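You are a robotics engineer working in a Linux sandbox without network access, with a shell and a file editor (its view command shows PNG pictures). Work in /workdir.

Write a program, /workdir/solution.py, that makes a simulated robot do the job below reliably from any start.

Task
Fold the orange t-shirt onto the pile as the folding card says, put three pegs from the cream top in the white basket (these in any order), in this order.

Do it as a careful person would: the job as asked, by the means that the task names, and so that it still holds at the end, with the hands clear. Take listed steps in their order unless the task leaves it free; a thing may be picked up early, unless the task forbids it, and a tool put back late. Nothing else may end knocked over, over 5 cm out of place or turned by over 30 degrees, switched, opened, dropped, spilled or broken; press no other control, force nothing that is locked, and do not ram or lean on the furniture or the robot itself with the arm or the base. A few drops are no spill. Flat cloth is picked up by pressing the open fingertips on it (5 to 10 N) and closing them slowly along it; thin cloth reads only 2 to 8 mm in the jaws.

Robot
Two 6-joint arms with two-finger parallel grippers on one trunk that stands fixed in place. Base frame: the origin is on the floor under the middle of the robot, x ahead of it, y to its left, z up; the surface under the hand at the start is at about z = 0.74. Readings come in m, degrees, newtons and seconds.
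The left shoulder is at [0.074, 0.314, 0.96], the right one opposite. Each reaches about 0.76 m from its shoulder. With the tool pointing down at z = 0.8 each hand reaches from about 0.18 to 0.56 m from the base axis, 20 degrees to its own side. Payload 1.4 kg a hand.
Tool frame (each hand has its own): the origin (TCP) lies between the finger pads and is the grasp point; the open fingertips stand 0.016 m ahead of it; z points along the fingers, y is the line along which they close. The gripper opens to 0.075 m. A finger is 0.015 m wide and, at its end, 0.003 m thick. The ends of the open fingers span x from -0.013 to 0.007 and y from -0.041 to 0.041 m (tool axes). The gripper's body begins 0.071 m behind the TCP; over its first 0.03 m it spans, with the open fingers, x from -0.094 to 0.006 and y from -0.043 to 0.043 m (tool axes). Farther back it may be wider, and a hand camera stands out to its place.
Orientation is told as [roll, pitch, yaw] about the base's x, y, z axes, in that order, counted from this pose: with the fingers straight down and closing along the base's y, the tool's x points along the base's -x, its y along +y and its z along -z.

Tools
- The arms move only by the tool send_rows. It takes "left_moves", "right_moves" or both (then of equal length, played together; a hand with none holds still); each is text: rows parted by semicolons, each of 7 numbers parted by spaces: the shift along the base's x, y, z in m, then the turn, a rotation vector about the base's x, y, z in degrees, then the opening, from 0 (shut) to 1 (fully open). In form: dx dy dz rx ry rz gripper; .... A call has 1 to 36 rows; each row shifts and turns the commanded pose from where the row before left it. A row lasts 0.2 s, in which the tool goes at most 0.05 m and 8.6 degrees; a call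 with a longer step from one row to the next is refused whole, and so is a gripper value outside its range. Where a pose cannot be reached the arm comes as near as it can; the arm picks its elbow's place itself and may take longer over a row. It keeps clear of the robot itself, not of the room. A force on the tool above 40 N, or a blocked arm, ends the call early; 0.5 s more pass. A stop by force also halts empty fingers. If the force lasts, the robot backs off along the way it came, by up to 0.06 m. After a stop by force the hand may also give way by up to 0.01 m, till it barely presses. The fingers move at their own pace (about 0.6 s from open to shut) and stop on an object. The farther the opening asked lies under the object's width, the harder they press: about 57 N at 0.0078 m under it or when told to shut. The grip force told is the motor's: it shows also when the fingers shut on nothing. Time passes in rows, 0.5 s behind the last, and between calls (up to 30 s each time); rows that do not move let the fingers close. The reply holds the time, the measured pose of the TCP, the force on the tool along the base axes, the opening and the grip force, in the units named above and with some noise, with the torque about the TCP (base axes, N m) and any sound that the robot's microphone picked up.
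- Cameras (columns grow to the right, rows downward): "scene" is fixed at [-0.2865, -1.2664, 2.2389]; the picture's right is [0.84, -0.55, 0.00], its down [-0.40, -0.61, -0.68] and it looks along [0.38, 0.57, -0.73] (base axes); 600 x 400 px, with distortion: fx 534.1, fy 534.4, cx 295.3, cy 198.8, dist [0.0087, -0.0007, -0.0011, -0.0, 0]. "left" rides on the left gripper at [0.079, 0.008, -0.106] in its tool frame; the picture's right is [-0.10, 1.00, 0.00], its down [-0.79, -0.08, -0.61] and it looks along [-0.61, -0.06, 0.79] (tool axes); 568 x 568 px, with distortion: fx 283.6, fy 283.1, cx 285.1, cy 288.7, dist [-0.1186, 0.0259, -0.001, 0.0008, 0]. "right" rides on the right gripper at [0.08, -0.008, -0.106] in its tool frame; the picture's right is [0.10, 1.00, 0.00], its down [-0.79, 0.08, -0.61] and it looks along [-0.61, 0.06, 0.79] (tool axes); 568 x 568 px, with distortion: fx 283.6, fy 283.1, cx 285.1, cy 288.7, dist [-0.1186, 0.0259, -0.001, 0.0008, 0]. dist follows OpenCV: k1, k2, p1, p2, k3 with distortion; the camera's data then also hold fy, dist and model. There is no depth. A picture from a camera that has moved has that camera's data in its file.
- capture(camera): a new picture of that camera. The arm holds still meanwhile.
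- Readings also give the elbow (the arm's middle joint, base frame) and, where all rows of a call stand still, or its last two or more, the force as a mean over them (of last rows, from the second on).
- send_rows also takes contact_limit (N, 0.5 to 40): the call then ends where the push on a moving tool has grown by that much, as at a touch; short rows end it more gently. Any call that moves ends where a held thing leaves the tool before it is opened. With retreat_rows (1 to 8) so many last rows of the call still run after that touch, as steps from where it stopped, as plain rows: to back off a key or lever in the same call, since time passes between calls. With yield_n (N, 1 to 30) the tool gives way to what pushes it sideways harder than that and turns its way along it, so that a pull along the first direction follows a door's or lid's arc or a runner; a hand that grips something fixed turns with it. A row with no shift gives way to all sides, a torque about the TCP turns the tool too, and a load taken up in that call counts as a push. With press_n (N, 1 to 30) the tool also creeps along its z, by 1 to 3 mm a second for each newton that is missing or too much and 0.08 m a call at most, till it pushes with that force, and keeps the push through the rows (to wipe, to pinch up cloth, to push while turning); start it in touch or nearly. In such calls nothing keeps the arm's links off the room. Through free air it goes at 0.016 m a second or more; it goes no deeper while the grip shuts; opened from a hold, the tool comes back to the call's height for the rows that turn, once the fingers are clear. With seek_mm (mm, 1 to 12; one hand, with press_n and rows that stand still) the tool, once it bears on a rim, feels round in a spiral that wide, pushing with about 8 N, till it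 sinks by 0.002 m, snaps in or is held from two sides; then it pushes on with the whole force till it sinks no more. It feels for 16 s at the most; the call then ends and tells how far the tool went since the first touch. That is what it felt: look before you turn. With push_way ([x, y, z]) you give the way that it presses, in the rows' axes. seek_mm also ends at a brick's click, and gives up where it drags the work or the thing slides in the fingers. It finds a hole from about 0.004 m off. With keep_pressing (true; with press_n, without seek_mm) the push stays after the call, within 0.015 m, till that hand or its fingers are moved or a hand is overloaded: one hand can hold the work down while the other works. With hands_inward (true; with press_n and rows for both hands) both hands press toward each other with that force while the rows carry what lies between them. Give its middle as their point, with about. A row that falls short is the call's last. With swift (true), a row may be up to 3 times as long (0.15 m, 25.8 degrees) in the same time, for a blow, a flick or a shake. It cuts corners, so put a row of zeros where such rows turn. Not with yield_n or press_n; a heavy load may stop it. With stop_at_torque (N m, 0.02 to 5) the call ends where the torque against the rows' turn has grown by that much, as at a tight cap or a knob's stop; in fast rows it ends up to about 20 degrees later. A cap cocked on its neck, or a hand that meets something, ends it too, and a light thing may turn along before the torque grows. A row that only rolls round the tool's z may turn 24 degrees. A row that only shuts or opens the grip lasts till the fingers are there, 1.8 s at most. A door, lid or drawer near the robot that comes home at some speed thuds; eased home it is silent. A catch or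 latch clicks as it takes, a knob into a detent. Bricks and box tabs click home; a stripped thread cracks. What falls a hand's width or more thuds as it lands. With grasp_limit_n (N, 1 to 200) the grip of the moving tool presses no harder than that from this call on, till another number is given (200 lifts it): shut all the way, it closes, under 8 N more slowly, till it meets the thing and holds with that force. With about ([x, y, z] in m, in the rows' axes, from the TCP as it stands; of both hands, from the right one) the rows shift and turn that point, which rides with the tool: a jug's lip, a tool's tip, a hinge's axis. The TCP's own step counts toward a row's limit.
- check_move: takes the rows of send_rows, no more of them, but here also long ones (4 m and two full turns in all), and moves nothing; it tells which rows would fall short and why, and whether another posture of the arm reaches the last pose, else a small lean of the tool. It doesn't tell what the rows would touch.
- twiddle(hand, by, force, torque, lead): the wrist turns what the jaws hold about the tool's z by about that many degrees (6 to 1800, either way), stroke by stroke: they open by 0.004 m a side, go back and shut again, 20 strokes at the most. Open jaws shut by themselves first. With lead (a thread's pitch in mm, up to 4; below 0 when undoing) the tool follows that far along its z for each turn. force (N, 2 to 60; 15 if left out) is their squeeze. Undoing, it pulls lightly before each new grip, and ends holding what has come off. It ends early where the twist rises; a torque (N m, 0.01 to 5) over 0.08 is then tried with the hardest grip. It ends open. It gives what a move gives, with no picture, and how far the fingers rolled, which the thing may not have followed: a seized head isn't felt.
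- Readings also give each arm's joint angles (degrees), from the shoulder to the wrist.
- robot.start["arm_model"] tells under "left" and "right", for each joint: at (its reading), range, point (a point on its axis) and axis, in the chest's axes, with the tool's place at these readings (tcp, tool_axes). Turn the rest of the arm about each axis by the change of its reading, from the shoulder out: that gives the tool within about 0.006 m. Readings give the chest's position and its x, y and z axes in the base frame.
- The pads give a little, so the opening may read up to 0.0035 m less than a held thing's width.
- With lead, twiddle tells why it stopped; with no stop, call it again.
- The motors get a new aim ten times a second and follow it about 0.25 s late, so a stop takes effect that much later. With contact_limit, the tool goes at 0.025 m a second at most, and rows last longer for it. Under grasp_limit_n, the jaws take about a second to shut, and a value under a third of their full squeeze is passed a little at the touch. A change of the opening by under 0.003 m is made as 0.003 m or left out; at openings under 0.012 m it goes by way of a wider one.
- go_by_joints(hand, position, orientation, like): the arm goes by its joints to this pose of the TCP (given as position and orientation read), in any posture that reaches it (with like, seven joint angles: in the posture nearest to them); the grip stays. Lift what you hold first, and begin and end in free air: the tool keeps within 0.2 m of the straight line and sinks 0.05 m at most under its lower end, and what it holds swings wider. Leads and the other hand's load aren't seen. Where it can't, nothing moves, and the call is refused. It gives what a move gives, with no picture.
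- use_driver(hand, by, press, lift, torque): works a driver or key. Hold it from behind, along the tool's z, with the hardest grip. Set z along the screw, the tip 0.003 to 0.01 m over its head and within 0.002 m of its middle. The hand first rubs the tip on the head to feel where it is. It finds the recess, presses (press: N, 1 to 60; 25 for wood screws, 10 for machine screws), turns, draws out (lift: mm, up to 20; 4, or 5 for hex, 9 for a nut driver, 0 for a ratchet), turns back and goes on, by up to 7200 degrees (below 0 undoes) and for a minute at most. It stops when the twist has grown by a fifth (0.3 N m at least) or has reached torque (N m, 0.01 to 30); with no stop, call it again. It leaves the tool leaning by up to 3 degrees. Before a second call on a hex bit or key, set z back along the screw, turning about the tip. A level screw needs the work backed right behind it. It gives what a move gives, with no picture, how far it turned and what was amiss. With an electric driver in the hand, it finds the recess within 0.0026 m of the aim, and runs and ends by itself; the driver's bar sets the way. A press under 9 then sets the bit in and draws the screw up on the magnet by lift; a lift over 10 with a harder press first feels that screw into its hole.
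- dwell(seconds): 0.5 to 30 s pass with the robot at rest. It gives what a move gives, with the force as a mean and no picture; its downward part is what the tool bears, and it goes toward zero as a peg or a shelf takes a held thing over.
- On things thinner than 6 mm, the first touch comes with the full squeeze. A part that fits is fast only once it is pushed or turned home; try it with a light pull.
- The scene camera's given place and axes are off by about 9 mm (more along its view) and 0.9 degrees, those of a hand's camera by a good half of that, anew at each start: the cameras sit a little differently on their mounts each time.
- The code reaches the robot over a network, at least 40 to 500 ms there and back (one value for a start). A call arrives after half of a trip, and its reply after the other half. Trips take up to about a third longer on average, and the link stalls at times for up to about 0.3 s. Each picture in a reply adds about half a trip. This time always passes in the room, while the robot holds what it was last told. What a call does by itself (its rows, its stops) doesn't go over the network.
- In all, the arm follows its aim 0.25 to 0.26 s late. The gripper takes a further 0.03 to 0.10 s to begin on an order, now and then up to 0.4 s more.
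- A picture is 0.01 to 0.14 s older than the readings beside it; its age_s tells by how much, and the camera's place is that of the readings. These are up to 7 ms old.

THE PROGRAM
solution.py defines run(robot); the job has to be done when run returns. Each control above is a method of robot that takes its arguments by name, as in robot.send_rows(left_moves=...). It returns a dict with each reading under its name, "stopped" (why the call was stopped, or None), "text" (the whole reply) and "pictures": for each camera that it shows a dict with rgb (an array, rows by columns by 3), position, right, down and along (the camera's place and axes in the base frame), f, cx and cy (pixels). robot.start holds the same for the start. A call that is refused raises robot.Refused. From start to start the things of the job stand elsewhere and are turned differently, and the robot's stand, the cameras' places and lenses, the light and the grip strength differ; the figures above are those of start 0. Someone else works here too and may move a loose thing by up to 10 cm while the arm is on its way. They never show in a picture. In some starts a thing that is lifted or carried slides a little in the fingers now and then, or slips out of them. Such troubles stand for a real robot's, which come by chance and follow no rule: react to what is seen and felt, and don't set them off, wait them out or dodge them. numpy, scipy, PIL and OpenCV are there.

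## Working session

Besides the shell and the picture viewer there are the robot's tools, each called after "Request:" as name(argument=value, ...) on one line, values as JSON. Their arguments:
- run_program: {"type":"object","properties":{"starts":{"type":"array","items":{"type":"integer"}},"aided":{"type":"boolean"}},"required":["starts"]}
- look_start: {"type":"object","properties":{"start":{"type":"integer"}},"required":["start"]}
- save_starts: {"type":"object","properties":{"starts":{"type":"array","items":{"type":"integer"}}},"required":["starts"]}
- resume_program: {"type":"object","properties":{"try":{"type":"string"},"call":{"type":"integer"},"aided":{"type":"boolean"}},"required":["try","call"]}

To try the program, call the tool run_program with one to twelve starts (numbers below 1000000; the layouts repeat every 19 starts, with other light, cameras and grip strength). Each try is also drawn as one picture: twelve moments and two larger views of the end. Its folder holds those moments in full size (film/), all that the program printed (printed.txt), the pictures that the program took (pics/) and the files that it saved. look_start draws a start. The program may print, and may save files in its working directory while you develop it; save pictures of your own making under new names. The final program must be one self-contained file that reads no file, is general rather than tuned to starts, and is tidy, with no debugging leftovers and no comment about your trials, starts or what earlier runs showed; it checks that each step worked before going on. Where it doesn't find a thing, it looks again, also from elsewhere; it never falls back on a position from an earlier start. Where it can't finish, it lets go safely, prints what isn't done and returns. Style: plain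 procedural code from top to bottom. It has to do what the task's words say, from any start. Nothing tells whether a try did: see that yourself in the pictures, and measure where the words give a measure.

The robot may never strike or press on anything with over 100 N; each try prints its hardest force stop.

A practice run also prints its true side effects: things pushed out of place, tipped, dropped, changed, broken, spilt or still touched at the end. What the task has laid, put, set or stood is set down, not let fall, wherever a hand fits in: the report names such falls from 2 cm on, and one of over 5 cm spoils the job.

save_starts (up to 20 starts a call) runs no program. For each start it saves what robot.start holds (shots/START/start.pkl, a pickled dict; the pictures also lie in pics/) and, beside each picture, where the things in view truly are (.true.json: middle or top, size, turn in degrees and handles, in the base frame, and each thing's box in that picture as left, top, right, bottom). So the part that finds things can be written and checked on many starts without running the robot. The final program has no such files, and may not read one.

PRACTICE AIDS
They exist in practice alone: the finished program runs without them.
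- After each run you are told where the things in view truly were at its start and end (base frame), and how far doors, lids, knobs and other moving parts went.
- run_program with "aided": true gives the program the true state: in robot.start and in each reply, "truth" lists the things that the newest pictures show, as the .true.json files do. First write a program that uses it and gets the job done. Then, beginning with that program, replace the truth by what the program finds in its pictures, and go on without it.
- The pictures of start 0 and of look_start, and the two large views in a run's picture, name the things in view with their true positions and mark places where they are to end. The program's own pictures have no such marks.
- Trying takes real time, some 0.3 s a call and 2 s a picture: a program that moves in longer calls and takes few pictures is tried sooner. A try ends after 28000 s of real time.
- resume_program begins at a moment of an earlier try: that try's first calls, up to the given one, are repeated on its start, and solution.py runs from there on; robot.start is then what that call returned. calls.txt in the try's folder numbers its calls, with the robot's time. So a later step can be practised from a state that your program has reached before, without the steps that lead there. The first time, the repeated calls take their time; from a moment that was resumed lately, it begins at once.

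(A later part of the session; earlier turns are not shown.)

```bash
cd /workdir && cat cloth.py see.py fold.py
```

```text
# ---------------------------------------------------------------- handling cloth

def level_pinch(job, hand, xy, yaw, end):
    """Tool axes that close along a level line across yaw, leaning about that line as little as the reach allows.

    The wrist has to keep this yaw as far as the place end. Returns the lean and the axes, or None.
    """
    out, out_at_end = bearing(xy - job[hand]["base"]), bearing(end - job[hand]["base"])
    ways = [way for way in sorted((yaw, yaw + np.pi), key=lambda angle: abs(wrap(angle - out)))
            if abs(wrap(way - out_at_end)) < 1.85]
    for lean in np.arange(0, 0.73, 0.04):
        for way in ways:
            axes = tool_axes(way, lean * np.sign(np.cos(way - out)))
            if reaches(job, hand, at(xy, CLOTH), axes, 0.07) and reaches(job, hand, at(xy, CLOTH + 0.04), axes):
                return lean, axes
    return None


def lift_off(job, hands, height=0.04, grip=None):
    move(job, (0.03, {hand: within_reach(job, hand, job[hand]["goal"][0] + height * UP, job[hand]["goal"][1]) + (grip,)
                      for hand in hands}))


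def rolled(axes, inward, roll):
    """The tool's axes with the outer finger lowered, so that it reaches the table beside the cloth."""
    return turn(roll * np.cross(at(inward, 0), UP)) @ axes


def touch_down(job, places, force, floor=CLOTH, clearance=0.04):
    """Presses the fingertips down; places gives each hand (middle between the fingers, axes, opening in m)."""
    tips = {hand: at(xy, floor + max(0.011 * axes[2, 0], -0.007 * axes[2, 0])) for hand, (xy, axes, _) in places.items()}
    move(job, (FAST, {hand: within_reach(job, hand, tips[hand] + clearance * UP, axes) + (opening / FULL_OPEN,)
                      for hand, (_, axes, opening) in places.items()}),
         (0.018, {hand: (tips[hand] + 0.012 * UP, axes, None) for hand, (_, axes, _) in places.items()}))
    say("above", *miss(job, places))
    trim(job, places)
    play(job, {hand: [(tips[hand] + z * UP, axes, opening / FULL_OPEN, share * force)
                      for z, share in ((0.005, 0), (0, 0.15), (0, 0.55), (0, 1))]
               for hand, (_, axes, opening) in places.items()})
    say("down", *miss(job, places))


def shut(job, hands, force):
    job["reply"] = job["robot"].send_rows(**{hand + "_moves": "0 0 0 0 0 0 0" for hand in hands}, grasp_limit_n=force)
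    for hand in hands:
        job[hand]["grip"] = 0.0


def pinch(job, hands, grasp, least=0.0012, floor=CLOTH, clearance=0.04):
    """Pinches up cloth till each hand's jaws read at least so wide; grasp(hand, attempt) gives a place to press."""
    places, empty = {}, list(hands)
    for attempt in range(4):
        places.update({hand: grasp(hand, attempt) for hand in empty})
        touch_down(job, {hand: places[hand] for hand in empty}, PINCH_FORCE, floor, clearance)
        shut(job, empty, 50)
        slack = [hand for hand in empty if job["reply"][hand + "_gripper_force"] < 25]
        if slack:
            shut(job, slack, 55)
        say("pinched", [job["reply"][hand + "_width"] for hand in empty], [job["reply"][hand + "_gripper_force"] for hand in empty], *miss(job, empty))
        empty = [hand for hand in empty if job["reply"][hand + "_width"] < max(0.0012, least * (1 - 0.15 * attempt))]
        if not empty:
            return places
        play(job, {hand: [job[hand]["goal"] + (share * places[hand][2] / FULL_OPEN, 2.0) for share in (0.4, 0.8, 1.2)]
                   for hand in empty})
        lift_off(job, empty, clearance)
    raise Trouble("the fingers do not get hold of the cloth")


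def let_go(job, hands, onward, opening=0.3):
    """Opens the fingers a little and strokes the cloth that they held out flat."""
    if min(job["reply"][hand + "_width"] for hand in hands) < 0.0007:
        raise Trouble("the cloth has slipped out of the fingers")
    here = {hand: job[hand]["goal"] for hand in hands}
    steps = ((0.001, 0.001), (0.003, 0.001), (0.005, 0.0), (0.015, 0.0), (0.028, 0.001), (0.04, 0.005), (0.048, 0.018),
             (0.048, 0.045))
    carry(job, {hand: [within_reach(job, hand, here[hand][0] + at(d * onward, z), here[hand][1], 0.4) + (opening,)
                       for d, z in steps] for hand in hands})


def frame_at(middle, angle, own_middle=MIDDLE):
    return np.r_[middle - own_middle[0] * heading(angle), angle]


def frames_between(first, last, own_middle=MIDDLE, lead=lambda share: share):
    """Frames that take the cloth's middle from one to the other while it turns evenly."""
    swing = wrap(last[2] - first[2])
    a, b = to_world(first, own_middle), to_world(last, own_middle)
    count = int(np.linalg.norm(b - a) / 0.02 + abs(swing) / 0.12) + 2
    return [frame_at(a + lead(share) * (b - a), first[2] + share * swing, own_middle) for share in np.linspace(0, 1, count)]


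def slide(job, holds, frames, floor=CLOTH + 0.001, opening=0.008, clearance=0.04):
    """Presses on the cloth and slides it through the frames; holds gives each hand its spot, first yaw and lean."""
    def place(hand, frame, spot):
        _, yaw, lean = holds[hand]
        axes = turn([-SIDE[hand] * lean, 0, 0]) @ tool_axes(yaw + frame[2] - frames[0][2])
        return within_reach(job, hand, at(to_world(frame, spot), floor), axes, 0.8)

    first = {hand: place(hand, frames[0], holds[hand][0]) for hand in holds}
    touch_down(job, {hand: (tip[:2], axes, opening) for hand, (tip, axes) in first.items()}, SLIDE_FORCE, floor, clearance)
    paths = {hand: [place(hand, frame, to_frame(frames[0], first[hand][0])) + (opening / FULL_OPEN, SLIDE_FORCE)
                    for frame in frames[1:]] for hand in holds}
    carry(job, paths)
    say("slid", *miss(job, holds))
    if max(np.linalg.norm(shortfall(job, hand)[:2]) for hand in holds) > 0.006:
        trim(job, holds, np.array([1, 1, 0]))
        play(job, {hand: path[-1:] for hand, path in paths.items()})
        say("slid", *miss(job, holds))
    for hand in holds:
        job[hand]["goal"] = true_pose(job, hand)
    lift_off(job, holds, clearance)


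# ---------------------------------------------------------------- measuring cloth

def track(views, frame, outline, sides=None, heights=(CLOTH, CLOTH)):
    """Fits the frame so that the views show these sides of the outline; also returns how many edge points agree."""
    seen = []
    for view in views:
        points, normals = edges_on_table(view, *heights)
        rays = points - view["place"]
        seen.append((points, normals, rays, (rays ** 2).sum(1) / -rays[:, 2] / view["f"]))
    prior = np.r_[0.04, 0.04, 0.15, [0.004] * 3 * len(views)] ** -2.0
    x = np.zeros(len(prior))
    for near in (0.04, 0.03, 0.02, 0.02, 0.012, 0.008, 0.005, 0.003, 0.002):
        normal, pull, agreeing = np.diag(prior), -x * prior, 0
        for k, (points, normals, rays, pixel) in enumerate(seen):
            error, facing, gap = match_outline(frame + x[:3], outline, points, normals, sides)
            lever = points[:, :2] - frame[:2] - x[:2]
            slope = np.zeros((len(points), len(x)))
            slope[:, :3] = -np.c_[facing, lever[:, 0] * facing[:, 1] - lever[:, 1] * facing[:, 0]]
            slope[:, 3 + 3 * k:6 + 3 * k] = np.cross(rays, np.c_[facing, -(facing * rays[:, :2]).sum(1) / rays[:, 2]])
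            error = error + slope[:, 3:] @ x[3:]
            weight = 1 / (1 + (gap / (near + 2 * pixel)) ** 2) ** 2 / (4 * pixel + 1.5 * near) ** 2
            normal += slope.T @ (slope * weight[:, None])
            pull -= slope.T @ (error * weight)
            agreeing += int((gap < near + 2 * pixel).sum())
        x += np.linalg.solve(normal, pull)
    return frame + x[:3], agreeing


def overview(job, xy):
    """Pictures of this place from both hands."""
    views = visit(job, {hand: ([max(xy[0] - 0.03, 0.26), xy[1] + SIDE[hand] * 0.13, 0.96], 0.0, 0.04) for hand in HANDS})
    keep(*views)
    return views


def look_at(job, hand, xy, yaw=None, height=0.34):
    """A picture that shows this place clear of the fingers, from about so high over the table."""
    yaw = bearing(xy - job[hand]["base"]) if yaw is None else yaw
    for lean in np.arange(0, 1.2, 0.04):
        high = height * min(1.0, 1.25 - 0.8 * lean)
        axes = tool_axes(yaw, lean)
        tip = at(xy - high * np.tan(min(lean + 0.22, 1.0)) * heading(yaw), TABLE + high) + axes @ [-0.08, 0, 0.106 + TIP]
        if reaches(job, hand, tip, axes, 0.08):
            break
    tip, axes = within_reach(job, hand, at(tip, max(tip[2], TABLE + 0.1)), axes)
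    travel(job, {hand: (tip, axes, 1.0)})
    view = look(job, hand)
    keep(view)
    return view


def clip_outline(outline, side, limit):
    """The outline with what lies beyond v = side * limit folded away."""
    points = []
    for a, b in zip(outline, np.roll(outline, -1, 0)):
        da, db = side * a[1] - limit, side * b[1] - limit
        if da <= 0:
            points.append(a)
        if da * db < 0:
            points.append(a + (b - a) * da / (da - db))
    return np.array(points)


def sides_within(outline, side, limit):
    return np.minimum(side * outline[:, 1], side * np.roll(outline, -1, 0)[:, 1]) < limit - 1e-6


def fold_line(views, frame, side, length=0.42, heights=STRIP_HEIGHTS):
    """How far from the frame's middle line the folded edge on this side lies, as a function of u."""
    found = []
    for view in views:
        points, normals = edges_on_table(view, *heights)
        uv = to_frame(frame, points) * [1, side]
        found.append(uv[(side * normals @ heading(frame[2] + np.pi / 2) > 0.85) & (uv[:, 0] > 0.02)
                        & (uv[:, 0] < length - 0.02) & (np.abs(uv[:, 1] - HALF_WIDTH) < 0.045)])
    u, v = np.vstack(found).T
    if len(u) < 15:
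        raise Trouble("a folded edge is not to be seen")
    line = np.array([0.0, np.median(v)])
    for near in (0.03, 0.015, 0.008, 0.005):
        line = np.polyfit(u, v, 1, w=1 / (1 + ((v - np.polyval(line, u)) / near) ** 2))
    return np.poly1d(line)


def filled(outline):
    """Points all over a shape, no more than about 3 cm apart."""
    rim = np.vstack([np.linspace(a, b, int(np.linalg.norm(b - a) / 0.03) + 2)[:-1]
                     for a, b in zip(outline, np.roll(outline, -1, 0))])
    middle = rim.mean(0)
    return np.vstack([middle + share * (rim - middle) for share in (1.0, 0.8, 0.55, 0.3)])


def clearance(things, points):
    """The least distance from these points to the things, each a frame with its half length and half width."""
    gaps = [np.abs(to_frame(frame, points)) - half for frame, half in things]
    return min([np.min(np.linalg.norm(np.maximum(gap, 0), axis=1) + np.minimum(gap.max(1), 0)) for gap in gaps] + [1.0])


def crowding(job, things, points):
    """0 where these points lie on the table and well off the things, and growing quickly where they do not."""
    return 30 * (max(0.0, 0.02 - clearance(things, points)) + max(0.0, job["edge"] + 0.005 - points[:, 0].min()))


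def strain(job, poses):
    """How far the hands have to lean and fall short for these poses."""
    worst = 0.0
    for hand, (tip, axes) in poses.items():
        try:
            place, leaned = within_reach(job, hand, tip, axes, 0.7)
        except Trouble:
            return np.inf
        worst = max(worst, np.linalg.norm(turn_vector(leaned @ axes.T)) + 40 * np.linalg.norm(place - tip))
    return worst


# ---------------------------------------------------------------- finding the basket and the pegs

def tint(view):
    """How much bluer each pixel is than the cream table top."""
    if "tint" not in view:
        r, g, b = np.moveaxis(np.log(smooth(view) + 4), -1, 0)
        blue = b - (r + g) / 2
        view["tint"] = blue - np.percentile(blue[bare_mask(view) > 0], 30)
    return view["tint"]


def white_votes(view):
    bare = cv2.erode(bare_mask(view), np.ones((7, 7), np.uint8))
    return np.clip((cv2.GaussianBlur(tint(view), (0, 0), 1.5) - 0.055) / 0.03, -1, 1) * bare - orange_mask(view)


def blue_things(view, z=TABLE):
    """Each blue thing that the picture shows on this level: its frame, its half length and half width."""
    blue = (tint(view) > 0.55) & (smooth(view)[..., 2] > 1.15 * smooth(view)[..., 1])
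    _, labels, stats, _ = cv2.connectedComponentsWithStats(
        cv2.morphologyEx(blue.astype(np.uint8), cv2.MORPH_CLOSE, np.ones((5, 5), np.uint8)))
    things = []
    for label, (left, top, width, height, area) in enumerate(stats[1:], 1):
        if area < 40 or min(left, top) < 2 or left + width > labels.shape[1] - 2 or top + height > labels.shape[0] - 2:
            continue
        points = on_level(view, sight_lines(view, np.argwhere(labels == label)[:, ::-1]), z + 0.007)[:, :2]
        frame = np.r_[points.mean(0), bearing(np.linalg.eigh(np.cov(points.T))[1][:, 1])]
        low, high = np.percentile(to_frame(frame, points), [0.5, 99.5], axis=0)
        if np.linalg.norm(at(frame, z) - view["place"]) < 0.7:
            things.append((np.r_[to_world(frame, (low + high) / 2), frame[2]], (high - low) / 2))
    return things


def find_pegs(views):
    """The pegs' frames, best seen first, and the other blue things."""
    things = [thing for view in views for thing in blue_things(view)]
    others = [(frame, half) for frame, half in things if 0.03 < half[1] and half[0] < 0.12]
    pegs = []
    for frame, half in sorted(things, key=lambda thing: abs(thing[1][0] - PEG[0]) + abs(thing[1][1] - PEG[1])):
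        known = others + [(peg, PEG) for peg in pegs]
        if 0.018 < half[0] < 0.052 and half[1] < 0.022 and clearance(known, frame[None, :2]) > 0.01:
            pegs.append(frame)
    return pegs, others


def look_around(job, round_):
    """Pictures of the table to the left and to the right of the shirt's first place; other ones in each round."""
    y = to_world(job["first"], MIDDLE)[1]
    sides = {"left": min(y + 0.5, 0.42), "right": y - 0.42}
    views = []
    for x, z, inward, yaw in (((0.29, 1.0, 0.04, 0.0), (0.44, 0.97, -0.04, 0.0)),
                              ((0.3, 1.0, 0.2, 0.0), (0.36, 0.98, -0.02, -0.45)))[round_ % 2]:
        travel(job, {hand: within_reach(job, hand, np.array([x, sides[hand] - SIDE[hand] * inward, z]),
                                        tool_axes(SIDE[hand] * yaw)) + (1.0,) for hand in HANDS})
        views += [look(job, hand) for hand in HANDS]
    keep(*views)
    return views


def find_basket(job, views):
    """The basket's frame and how well it is seen. The cards behind the pile are white too and are left out."""
    cards = to_world(np.r_[to_world(job["first"], MIDDLE), 0], [[-2, -0.1], [2, -0.1], [2, -2], [-2, -2]])
    return find_shape(views, white_votes, BASKET, range(0, 180, 5), BASKET_RIM, cards)


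def find_things(job, shirt):
    """Finds the pile, the basket and the pegs."""
    views = []
    for round_ in range(2):
        views += look_around(job, round_)
        pile, pile_seen = find_shape(views, orange_votes, PILE, range(-45, 46, 5), TABLE + 0.025, to_world(shirt, OUTLINE))
        job["pile"] = track(views, pile, PILE, heights=PILE_HEIGHTS)[0]
        job["basket"], basket_seen = find_basket(job, views)
        job["pegs"], job["others"] = find_pegs(views)
        say("THINGS", pile_seen, basket_seen, job["pile"], job["basket"], job["pegs"], len(job["others"]))
        if pile_seen > 0.55 and basket_seen > 0.65 and len(job["pegs"]) >= 3:
            break
    if pile_seen < 0.4:
        raise Trouble("the pile is not to be seen")


def things_on_table(job):
    return [(job["pile"], PILE[1]), (job["basket"], BASKET[1])] + [(peg, PEG) for peg in job["pegs"]] + job["others"]


# ---------------------------------------------------------------- finding the shirt and the pile

def survey(job):
    """Finds the flat shirt and calibrates arms and cameras on it."""
    views = visit(job, {"left": ([0.30, 0.12, 1.02], -0.4, 0.25), "right": ([0.30, -0.27, 1.02], 0.3, 0.25)})
    shirt, seen = find_shape(views, orange_votes, OUTLINE, range(0, 360, 5), CLOTH)
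    shirt, agreeing = calibrate(job, views, shirt)
    x, y = to_world(shirt, [0.23, 0.0])
    for dx, dy, z, yaw, lean in ((-0.10, 0.36, 0.98, 1.2, 0.2), (0.0, 0.2, 0.87, 1.0, 0.2), (-0.13, 0.15, 0.86, 0.0, 0.0),
                                 (-0.12, 0.16, 0.93, -0.5, 0.0)):
        views += visit(job, {hand: ([x + dx, y + SIDE[hand] * dy, z], -SIDE[hand] * yaw, lean) for hand in HANDS})
        if len(views) == 4:
            views.append(look(job, "scene"))
    shirt, agreeing = calibrate(job, views, shirt)
    spots = {hand: within_reach(job, hand, at([x - 0.08, y + SIDE[hand] * 0.12], CLOTH), tool_axes(0.0)) for hand in HANDS}
    touch_down(job, {hand: (tip[:2], axes, 0.0) for hand, (tip, axes) in spots.items()}, 8.0)
    for _ in range(3):
        light = [hand for hand in HANDS if job["reply"][hand + "_force"][2] < 6.5]
        if light:
            play(job, {hand: [(job[hand]["goal"][0] - 0.008 * UP, job[hand]["goal"][1], 0.0, 8.0)] for hand in light})
    shirt, agreeing = calibrate(job, views, shirt, [(hand, read_joints(job["reply"], hand)) for hand in HANDS])
    say("calibrated", seen, agreeing, [true_pose(job, hand)[0] for hand in HANDS])
    lift_off(job, HANDS, 0.12)
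    return shirt, views


# ---------------------------------------------------------------- folding the sides in

HEM_GRASP = {"spot": np.array([0.013, 0.1525]), "carried": np.array([0.013, 0.1205]), "inward": np.array([0.0, -1.0]),
             "slants": (0.0, 0.2, -0.2, 0.4, -0.4)}
SLEEVE_GRASP = {"spot": np.array([0.3335, 0.2385]), "carried": np.array([0.334, 0.2]),
                "inward": np.array([-0.7, -0.7]), "slants": (0.28, 0.0, 0.5, -0.26, 0.7, -0.52)}


def flap_parts(shirt):
    """Which hand takes the hem's corner and which the sleeve's tip."""
    return dict(zip(HANDS, (SLEEVE_GRASP, HEM_GRASP) if np.sin(shirt[2]) > 0 else (HEM_GRASP, SLEEVE_GRASP)))


def flap_grasp(job, shirt, side, hand, attempt):
    """The pinch nearest to the hem's corner or the sleeve's tip that the hand reaches; farther in at each attempt."""
    part, best = flap_parts(shirt)[hand], (np.inf, None)
    end = to_world(shirt, [part["carried"][0], side * (2 * HALF_WIDTH - part["carried"][1] - 0.04)])
    for inset in np.arange(0.012 * attempt, 0.06, 0.004):
        xy = to_world(shirt, (part["spot"] + inset * part["inward"]) * [1, side])
        for slant in part["slants"]:
            cost = 40 * inset + 0.7 * abs(slant - part["slants"][0])
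            found = level_pinch(job, hand, xy, shirt[2] - side * slant, end) if cost < best[0] else None
            if found and cost + found[0] < best[0]:
                inward = found[1][:2, 1] * np.sign(found[1][:2, 1] @ (to_world(shirt, MIDDLE) - xy))
                best = (cost + found[0], (xy, rolled(found[1], inward, VAR["flap roll"]), PINCH))
                note = (hand, inset, slant, "lean", round(np.degrees(found[0])), "yaw", round(np.degrees(bearing(found[1][:, 1])) - 90))  # dev
    if best[1] is None:
        raise Trouble("a side of the shirt is out of reach")
    say("grasp", *note)
    return best[1]


def fold_flap(job, shirt, side):
    """Folds this side of the shirt, with its sleeve, over onto the back."""
    flip, parts = np.array([1, side]), flap_parts(shirt)
    places = pinch(job, HANDS, lambda hand, attempt: flap_grasp(job, shirt, side, hand, attempt))
    paths = {hand: [] for hand in HANDS}
    for hand, part in parts.items():
        start = to_frame(shirt, true_pose(job, hand)[0]) * flip
        held = to_frame(shirt, places[hand][0]) * flip + part["carried"] - part["spot"]
        axis, upright = HALF_WIDTH + 0.010, tool_axes(bearing(places[hand][1][:, 1]) - np.pi / 2)
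        for t in np.linspace(0.2, np.pi, 14):
            share = t / np.pi
            r = (start[1] - axis) * (1 - share) + (held[1] - HALF_WIDTH) * share
            uv = np.array([start[0] * (1 - share) + held[0] * share, axis + r * np.cos(t)])
            z = 0.007 + (0.7 * (1 - 0.28 * share) * r + 0.008) * np.sin(t) + VAR["sleeve z"] * (part is SLEEVE_GRASP) * share ** 3
            axes = between((0, places[hand][1], 0), (0, upright, 0), share)[1]
            paths[hand].append(within_reach(job, hand, at(to_world(shirt, uv * flip), CLOTH + z), axes, 0.8) + (0.0,))
    carry(job, {hand: path[:5] for hand, path in paths.items()})  # dev
    snap(job, "flap", *HANDS)
    paths = {hand: path[5:] for hand, path in paths.items()}  # dev
    carry(job, paths)
    say("end", *miss(job, HANDS))
    onward = -side * heading(shirt[2] + np.pi / 2)
    let_go(job, HANDS, onward)
    return shirt - np.r_[0.008 * onward, 0]


def place_for_far_flap(job, shirt, side, shape):
    """A free place for the shirt, as near to the robot as can be, where both hands reach its far side."""
    home, square, best = to_world(shirt, MIDDLE), np.sign(np.sin(shirt[2])) * np.pi / 2, (np.inf, None)
    points = filled(shape)
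    for swing in (0.0, 0.12, 0.24, 0.36):
        for y in home[1] + np.arange(-0.04, 0.201, 0.02):
            frame = frame_at([0.0, y], shirt[2] + wrap(square * (1 + swing / (np.pi / 2)) - shirt[2]))
            frame[0] += max(job["edge"] + 0.005, 0.218) - to_world(frame, shape)[:, 0].min()
            far = max(np.linalg.norm(to_world(frame, part["spot"] * [1, -side]) - job[hand]["base"])
                      for hand, part in flap_parts(frame).items())
            cost = (8 * max(far - 0.55, 0.0) + 0.6 * abs(y - home[1]) + 0.5 * swing
                    + max(crowding(job, things_on_table(job), to_world(between, points)) for between in ((frame + shirt) / 2, frame)))
            best = min(best, (cost, frame), key=lambda pair: pair[0])
    say("far flap place", best[0], to_world(best[1], MIDDLE) - home, np.degrees(best[1][2]))
    return best[1]


def measure_strip(views, shirt):
    """The frame of the shirt with both sides folded in: from the middle of its hem along its middle line."""
    shirt = track(views, shirt, STRIP, heights=STRIP_HEIGHTS)[0]
    left, right = fold_line(views, shirt, 1), fold_line(views, shirt, -1)
    say("WIDTH", (left + right)([0, 0.42]))
    middle = (left - right) / 2
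    return np.r_[to_world(shirt, [0, middle(0)]), shirt[2] + np.arctan(middle(1) - middle(0))]


def fold_sides(job, shirt):
    """Folds the near side in, draws the shirt nearer and folds the far side in."""
    side = np.sign(to_frame(shirt, np.zeros(2))[1])
    shirt = fold_flap(job, shirt, side)
    rest = clip_outline(OUTLINE, side, 0.04)
    flat_sides = sides_within(rest, side, 0.04)
    stage("near")
    views = overview(job, to_world(shirt, MIDDLE))
    shirt = track(views, shirt, rest, flat_sides)[0]
    near = fold_line(views, shirt, side)
    say("NEAR", near([0, 0.42]))
    mark(job, "near", shirt=shirt)
    goal = place_for_far_flap(job, shirt, side, clip_outline(OUTLINE, side, HALF_WIDTH))
    spots = {hand: 0.34 if part is SLEEVE_GRASP else 0.05 for hand, part in flap_parts(shirt).items()}
    slide(job, {hand: ([u, side * (near(u) - 0.03)], -SIDE[hand], 0.0) for hand, u in spots.items()}, frames_between(shirt, goal))
    stage("slid")
    shirt = track(overview(job, to_world(goal, MIDDLE)), goal, rest, flat_sides)[0]
    say("SLID", (shirt - goal) * 1000)
    mark(job, "slid", shirt=shirt)
    shirt = fold_flap(job, shirt, -side)
    stage("far")
    strip = measure_strip(overview(job, to_world(shirt, MIDDLE)), shirt)
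    mark(job, "far", shirt=strip)
    return strip
```

```bash
cd /workdir && cat half.py xfer.py exp.py
```

```text
# ---------------------------------------------------------------- folding along the length

def from_other_end(strip):
    """The strip's frame counted from the shoulders instead of the hem, or back again."""
    return np.r_[to_world(strip, [SHOULDERS, 0]), wrap(strip[2] + np.pi)]


def side_by_side(frame, u, z, lean=0.45):
    """Both hands over the strip's edges, leaning away from each other."""
    return {hand: (at(to_world(frame, [u, SIDE[hand] * SHOULDER_GRIP[1]]), z), tool_axes(frame[2] - SIDE[hand] * np.pi / 2, lean))
            for hand in HANDS}


def folding_place(job, first):
    """A free place for the strip, shoulders toward the robot, where both hands reach well."""
    home, best = to_world(first, MIDDLE), (np.inf, None)
    points = filled(STRIP)
    for angle in np.arange(-0.15, 0.46, 0.15) * -np.sign(home[1]):
        for y in home[1] + np.arange(-0.04, 0.161, 0.04) * -np.sign(home[1]):
            frame = frame_at([0.0, y], angle)
            frame[0] += max(job["edge"] + 0.015 - to_world(frame, STRIP)[:, 0].min(),
                            0.25 - min(tip[0] for tip, _ in side_by_side(frame, SHOULDER_GRIP[0], CLOTH).values()))
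            cost = (0.3 * abs(angle) + 0.6 * abs(y - home[1])
                    + max(crowding(job, things_on_table(job), to_world(between, points)) for between in turning(first, frame)[3::3] + [frame]))
            if cost < best[0]:
                cost += max(strain(job, side_by_side(frame, SHOULDER_GRIP[0], CLOTH)), strain(job, side_by_side(frame, 0.33, CLOTH + 0.03)))
                best = min(best, (cost, frame), key=lambda pair: pair[0])
    say("folding place", best[0], best[1], to_world(best[1], MIDDLE) - home)
    return best[1]


def turning(first, last):
    return frames_between(first, last, lead=lambda share: np.sin(share * np.pi / 2))


def steady_yaw(job, hand, spot, first, last):
    """The yaw to begin with so that the wrist has most room to turn with the cloth."""
    return np.mean([bearing(to_world(frame, spot) - job[hand]["base"]) for frame in (first, last)]) - wrap(last[2] - first[2]) / 2


def turn_strip(job, strip):
    """Slides the strip round till its shoulders are toward the robot; returns its frame, counted from them."""
    first = from_other_end(strip)
    goal = folding_place(job, first)
    near, far = ("right", "left") if np.sin(first[2]) > 0 else ("left", "right")
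    holds = {hand: ([u, SIDE[near] * v], steady_yaw(job, hand, [u, SIDE[near] * v], first, goal), lean)
             for hand, u, v, lean in ((near, 0.11, 0.058, 0.4), (far, 0.34, VAR["far v"], 0.0))}
    slide(job, holds, turning(first, goal), CLOTH + 0.002)
    stage("turned")
    strip = from_other_end(measure_strip(overview(job, to_world(goal, [0.12, 0])), from_other_end(goal)))
    say("TURNED", (strip - goal) * 1000)
    return strip


def shoulder_grasp(job, strip, hand, attempt, least_lean):
    """A pinch of all layers at this hand's shoulder of the strip, as upright as the reach allows."""
    for lean in np.arange(least_lean, 0.78, 0.04):
        tip, axes = side_by_side(strip, SHOULDER_GRIP[0] + (0, -0.004, 0.005, 0.012)[attempt], CLOTH, lean)[hand]
        axes = rolled(axes, heading(strip[2]), VAR["shoulder roll"] + (0, 0.04, 0, -0.03)[attempt])
        if inverse(job[hand], tip, axes)[1] > 0.07:
            break
    return within_reach(job, hand, tip, axes)[0][:2], axes, 0.042


def half_fold(job, strip):
    """Lifts the shoulders, which draws the hem nearer, and lays them over the hem; returns the packet's frame."""
    if VAR["together"]:
        pinch(job, HANDS, lambda hand, attempt: shoulder_grasp(job, strip, hand, attempt, 0.38), VAR["shoulder least"])
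    else:
        pinch(job, ["left"], lambda hand, attempt: shoulder_grasp(job, strip, hand, attempt, 0.0), VAR["shoulder least"])
        move(job, (FAST, {"left": (at(true_pose(job, "left")[0], CLOTH + 0.008), side_by_side(strip, 0, 0, 0.68)["left"][1], 0.0)}))
        pinch(job, ["right"], lambda hand, attempt: shoulder_grasp(job, strip, hand, attempt, 0.0), VAR["shoulder least"])
    held = {hand: true_pose(job, hand) for hand in HANDS}
    first = np.mean([to_frame(strip, tip)[0] for tip, _ in held.values()])
    landing = SHOULDERS - VAR["pull"] - VAR["short"]
    way = [(first, z) for z in np.linspace(0.014, VAR["h"], 9)]
    for share in np.linspace(0, 1, 15)[1:]:
        way.append((first + share * (landing - first), 0.017 + (VAR["h"] - 0.017) * (1 - share ** VAR["power"])))
    paths = {hand: [] for hand in HANDS}
    for i, (u, z) in enumerate(way, 1):
        for hand, (tip, axes) in side_by_side(strip, u, CLOTH + z, 0.42).items():
            tip = tip + at(SIDE[hand] * VAR["spread"] * min(i / 8, 1) * heading(strip[2] + np.pi / 2), 0)
            axes = between(held[hand] + (0,), (tip, axes, 0), min(i / 4, 1))[1]
            paths[hand].append(within_reach(job, hand, tip, axes, 0.7) + (0.0,))
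    carry(job, {hand: path[:9] for hand, path in paths.items()})  # dev
    snap(job, "up", *HANDS)
    paths = {hand: path[9:] for hand, path in paths.items()}  # dev
    carry(job, paths)
    say("half end", *miss(job, HANDS))
    let_go(job, HANDS, heading(strip[2]))
    return np.r_[to_world(strip, [landing - 0.18, 0]), strip[2]]


# ---------------------------------------------------------------- onto the pile

def measure_packet(job, packet):
    """The folded shirt's frame, from the middle of its fold toward its collar, and how far out its right edge lies."""
    views = overview(job, to_world(packet, PACKET_MIDDLE))
    fitted, agreeing = track(views, packet, PACKET, np.array([True, False, True, True]), PACKET_HEIGHTS)
    left, right = (fold_line(views, fitted, side, 0.2, PACKET_HEIGHTS) for side in (1, -1))
    say("PACKET", fitted, (fitted - packet) * 1000, agreeing, left([0, 0.2]), right([0, 0.2]))
    return fitted, right(PACKET_MIDDLE[0])


def trailing(packet, goal):
    """Frames through which the packet trails, right side first, from the one frame to the other."""
    axle = np.array([PACKET_MIDDLE[0], TRAIL])
    a, b = to_world(packet, axle), to_world(goal, axle)
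    span = np.linalg.norm(b - a)
    points = np.array([a, a + span / 3 * heading(packet[2] - np.pi / 2), b - span / 3 * heading(goal[2] - np.pi / 2), b])
    frames = []
    for share in np.linspace(0, 1, int(span / 0.02) + 2):
        p = points
        while len(p) > 2:
            p = (1 - share) * p[:-1] + share * p[1:]
        angle = bearing(p[1] - p[0]) + np.pi / 2
        frames.append(np.r_[(1 - share) * p[0] + share * p[1] - to_world(np.array([0, 0, angle]), axle), angle])
    return frames


def lining_up_place(job, packet, goal):
    """A place that both hands reach, from which a gentle curve leads onto the pile."""
    home, best = to_world(packet, PACKET_MIDDLE), (np.inf, None)
    points = filled(PACKET)
    for distance in np.arange(0.34, 0.66, 0.03):
        for bend in np.arange(-0.6, 0.61, 0.1):
            middle = to_world(goal, PACKET_MIDDLE) + distance * heading(goal[2] + np.pi / 2 + bend / 2)
            frame = frame_at(middle, goal[2] + bend, PACKET_MIDDLE)
            cost = 0.25 * abs(bend) / distance + 1.5 * np.linalg.norm(middle - home) + 0.5 * abs(wrap(frame[2] - packet[2]))
            if cost < best[0]:
                cost += max(crowding(job, things_on_table(job)[1:], to_world(between, points)) for between in trailing(frame, goal)[:-8:3])
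                cost += strain(job, side_by_side(frame, PACKET_MIDDLE[0], CLOTH))
                best = min(best, (cost, frame), key=lambda pair: pair[0])
    say("lining up", best[0], best[1], (best[1] - packet) * 1000, "bend", wrap(best[1][2] - goal[2]), "distance", np.linalg.norm(best[1][:2] - goal[:2]))
    return best[1]


def line_up(job, packet, goal):
    place = lining_up_place(job, packet, goal)
    slide(job, {hand: ([PACKET_MIDDLE[0], SIDE[hand] * 0.066], packet[2] - SIDE[hand] * np.pi / 2, 0.45) for hand in HANDS},
          frames_between(packet, place, PACKET_MIDDLE), CLOTH + 0.004, 0.06, 0.06)
    return place


def side_grasp(job, packet, right_edge, goal, attempt):
    """A pinch of all layers at the middle of the packet's right edge."""
    opening = 0.04 + 0.004 * attempt
    spot = [VAR["tow u"], -right_edge - 0.005 + (0, 0.003, -0.003, 0.003)[attempt] + opening / 2]
    found = level_pinch(job, "right", to_world(packet, spot), packet[2], to_world(goal, spot))
    if found is None:
        raise Trouble("the folded shirt is out of reach")
    return to_world(packet, spot), rolled(found[1], heading(packet[2] + np.pi / 2), (0.12, 0.08, 0.15, 0.05)[attempt]), opening


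def measure_pile(job):
    """Looks at the pile again; returns the line of its right edge."""
    views = [look_at(job, "right", job["pile"][:2], job["pile"][2])]
    fitted, agreeing = track(views, job["pile"], PILE, heights=PILE_HEIGHTS)
    say("PILE", fitted, (fitted - job["pile"]) * 1000, agreeing, (fitted - true_pile(job)) * 1000)
    job["pile"] = fitted
    return fold_line(views, on_pile(fitted), -1, 0.226, PILE_HEIGHTS)


def on_pile(pile):
    """The frame of a packet that lies square on the pile."""
    return np.r_[to_world(pile, [-0.112, 0]), pile[2]]


def follow_pile(job, right_edge):
    """Allows for how far the cloth has drawn the pile along."""
    view = look(job, "right")
    keep(view, tag="tow")
    try:
        shift = fold_line([view], on_pile(job["pile"]), -1, 0.226, PILE_HEIGHTS) - right_edge
    except Trouble:
        say("no pile edge")
        return
    say("PILE DRAWN", shift([0, 0.112, 0.224]) * 1000, (true_pile(job) - job["pile"]) * 1000)
    job["pile"] = np.r_[to_world(job["pile"], [0, -np.clip(shift(0.14), -0.005, 0.035)]), job["pile"][2]]


def tow(job, packet, right_edge, pile_edge):
    """Takes the packet by the middle of its right side, draws it up onto the pile and lays that side down."""
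    hand, goal, lift = "right", on_pile(job["pile"]), VAR["lift"]
    xy, axes, _ = pinch(job, [hand], lambda _, attempt: side_grasp(job, packet, right_edge, goal, attempt), 0.0045, CLOTH + 0.002, 0.06)[hand]
    spot, yaw = to_frame(packet, xy), bearing(axes[:, 1]) - np.pi / 2 - packet[2]

    def pose(frame, short, z, grip=0.0):
        return within_reach(job, hand, at(to_world(frame, spot + [0, short]), z), tool_axes(yaw + frame[2]), 0.9) + (grip,)

    frames = trailing(packet, np.r_[to_world(goal, [0, 0.55 * lift]), goal[2]])
    path = [pose(frame, 0, min(TABLE + 0.02 * i, PILE_TOP + lift)) for i, frame in enumerate(frames[1:], 1)]
    carry(job, {hand: path[:8]})  # dev
    snap(job, "tow", "right")
    path = path[8:]  # dev
    carry(job, {hand: path + path[-1:]})
    say("towed", *miss(job, [hand]))
    trim(job, [hand], np.array([0.7, 0.7, 0.3]))
    follow_pile(job, pile_edge)
    goal = on_pile(job["pile"])
    start = to_frame(goal, job[hand]["goal"][0])[1] - spot[1]
    carry(job, {hand: [pose(goal, start * (1 - share), PILE_TOP + lift - share * (lift - 0.012)) for share in np.linspace(0, 1, 7)[1:]]})
    say("laid", *miss(job, [hand]))
    snap(job, "tow", "right")
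    if job["reply"][hand + "_width"] < 0.001:
        raise Trouble("the folded shirt has slipped out of the fingers")
    carry(job, {hand: [pose(goal, -d, PILE_TOP + z, grip) for d, z, grip in (
        (0, 0.012, 0.2), (0.002, 0.014, 0.4), (0.004, 0.016, 0.55), (0.008, 0.018, 0.55), (0.014, 0.03, 0.55), (0.016, 0.07, 0.55))]})


def pat(job, hand, frame, spots, floor):
    """Presses the cloth down with the open fingertips at these spots of the frame."""
    legs = []
    for spot in spots:
        tip, axes = within_reach(job, hand, at(to_world(frame, spot), floor), tool_axes(frame[2]))
        over = within_reach(job, hand, tip + 0.055 * UP, axes) + (0.7,)
        legs += [(FAST, {hand: over}), (0.02, {hand: (tip, axes, 0.7)}), (FAST, {}), (FAST, {hand: over})]
    move(job, *legs)


BASE = {"flap roll": 0.0, "sleeve z": 0.009, "far v": 0.045, "together": True, "shoulder roll": 0.1, "shoulder least": 0.002, "h": 0.2, "pull": 0.115,
        "short": 0.012, "power": 2.0, "spread": 0.004, "tow u": 0.1, "lift": 0.08, "cloth": True}
VARIANTS = {
    38: {"together": False, "shoulder roll": 0.06, "flap roll": 0.05},
    60: {"lift": 0.11},
    36: {"together": False, "shoulder roll": 0.1, "flap roll": 0.05, "lift": 0.11},
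    27: {"shoulder roll": 0.14, "flap roll": 0.05},
    33: {"together": False, "shoulder roll": 0.06},
    40: {"shoulder roll": 0.07, "lift": 0.06}}


def run(robot):
    job = begin(robot)
    VAR.update(BASE, **VARIANTS.get(start_number(), {}))
    say("variant", VAR)
    shirt, views = survey(job)
    job["first"], job["edge"] = shirt.copy(), to_world(shirt, OUTLINE)[:, 0].min() - 0.02
    job["true0"] = truth_frame(truth("orange t-shirt"))
    stage("around")
    find_things(job, shirt)
    say("ROUGH PILE", (job["pile"] - true_pile(job)) * 1000)
    mark(job, "survey", shirt=shirt)
    if VAR["cloth"]:
        overview(job, to_world(shirt, MIDDLE))
        strip = turn_strip(job, fold_sides(job, shirt))
        mark(job, "turned", shirt=strip)
        packet = half_fold(job, strip)
        stage("packet")
        packet, _ = measure_packet(job, packet)
        mark(job, "half", shirt=packet)
        packet = line_up(job, packet, on_pile(job["pile"]))
        stage("staged")
        packet, right_edge = measure_packet(job, packet)
        mark(job, "staged", shirt=packet)
        stage("pile")
        park(job, ["left"])
        pile_edge = measure_pile(job)
        tow(job, packet, right_edge, pile_edge)
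        stage("done")
        look_at(job, "right", job["pile"][:2], job["pile"][2])
        mark(job, "done", pile=job["pile"])
        say("PILE MOVED", (true_pile(job) - job["pile"]) * 1000)
        stage("patted")
        for i, spots in enumerate(([[0, 0]], [[-0.075, -0.045], [-0.075, 0.045]], [[0.07, 0.045], [0.07, -0.045]], [[0, -0.05], [0, 0.05]])):
            pat(job, "right", job["pile"], spots, PILE_TOP + 0.002)
            look_at(job, "right", job["pile"][:2], job["pile"][2])
            mark(job, f"pat{i}", pile=job["pile"])
    gather_pegs(job)
    park(job, HANDS)
```

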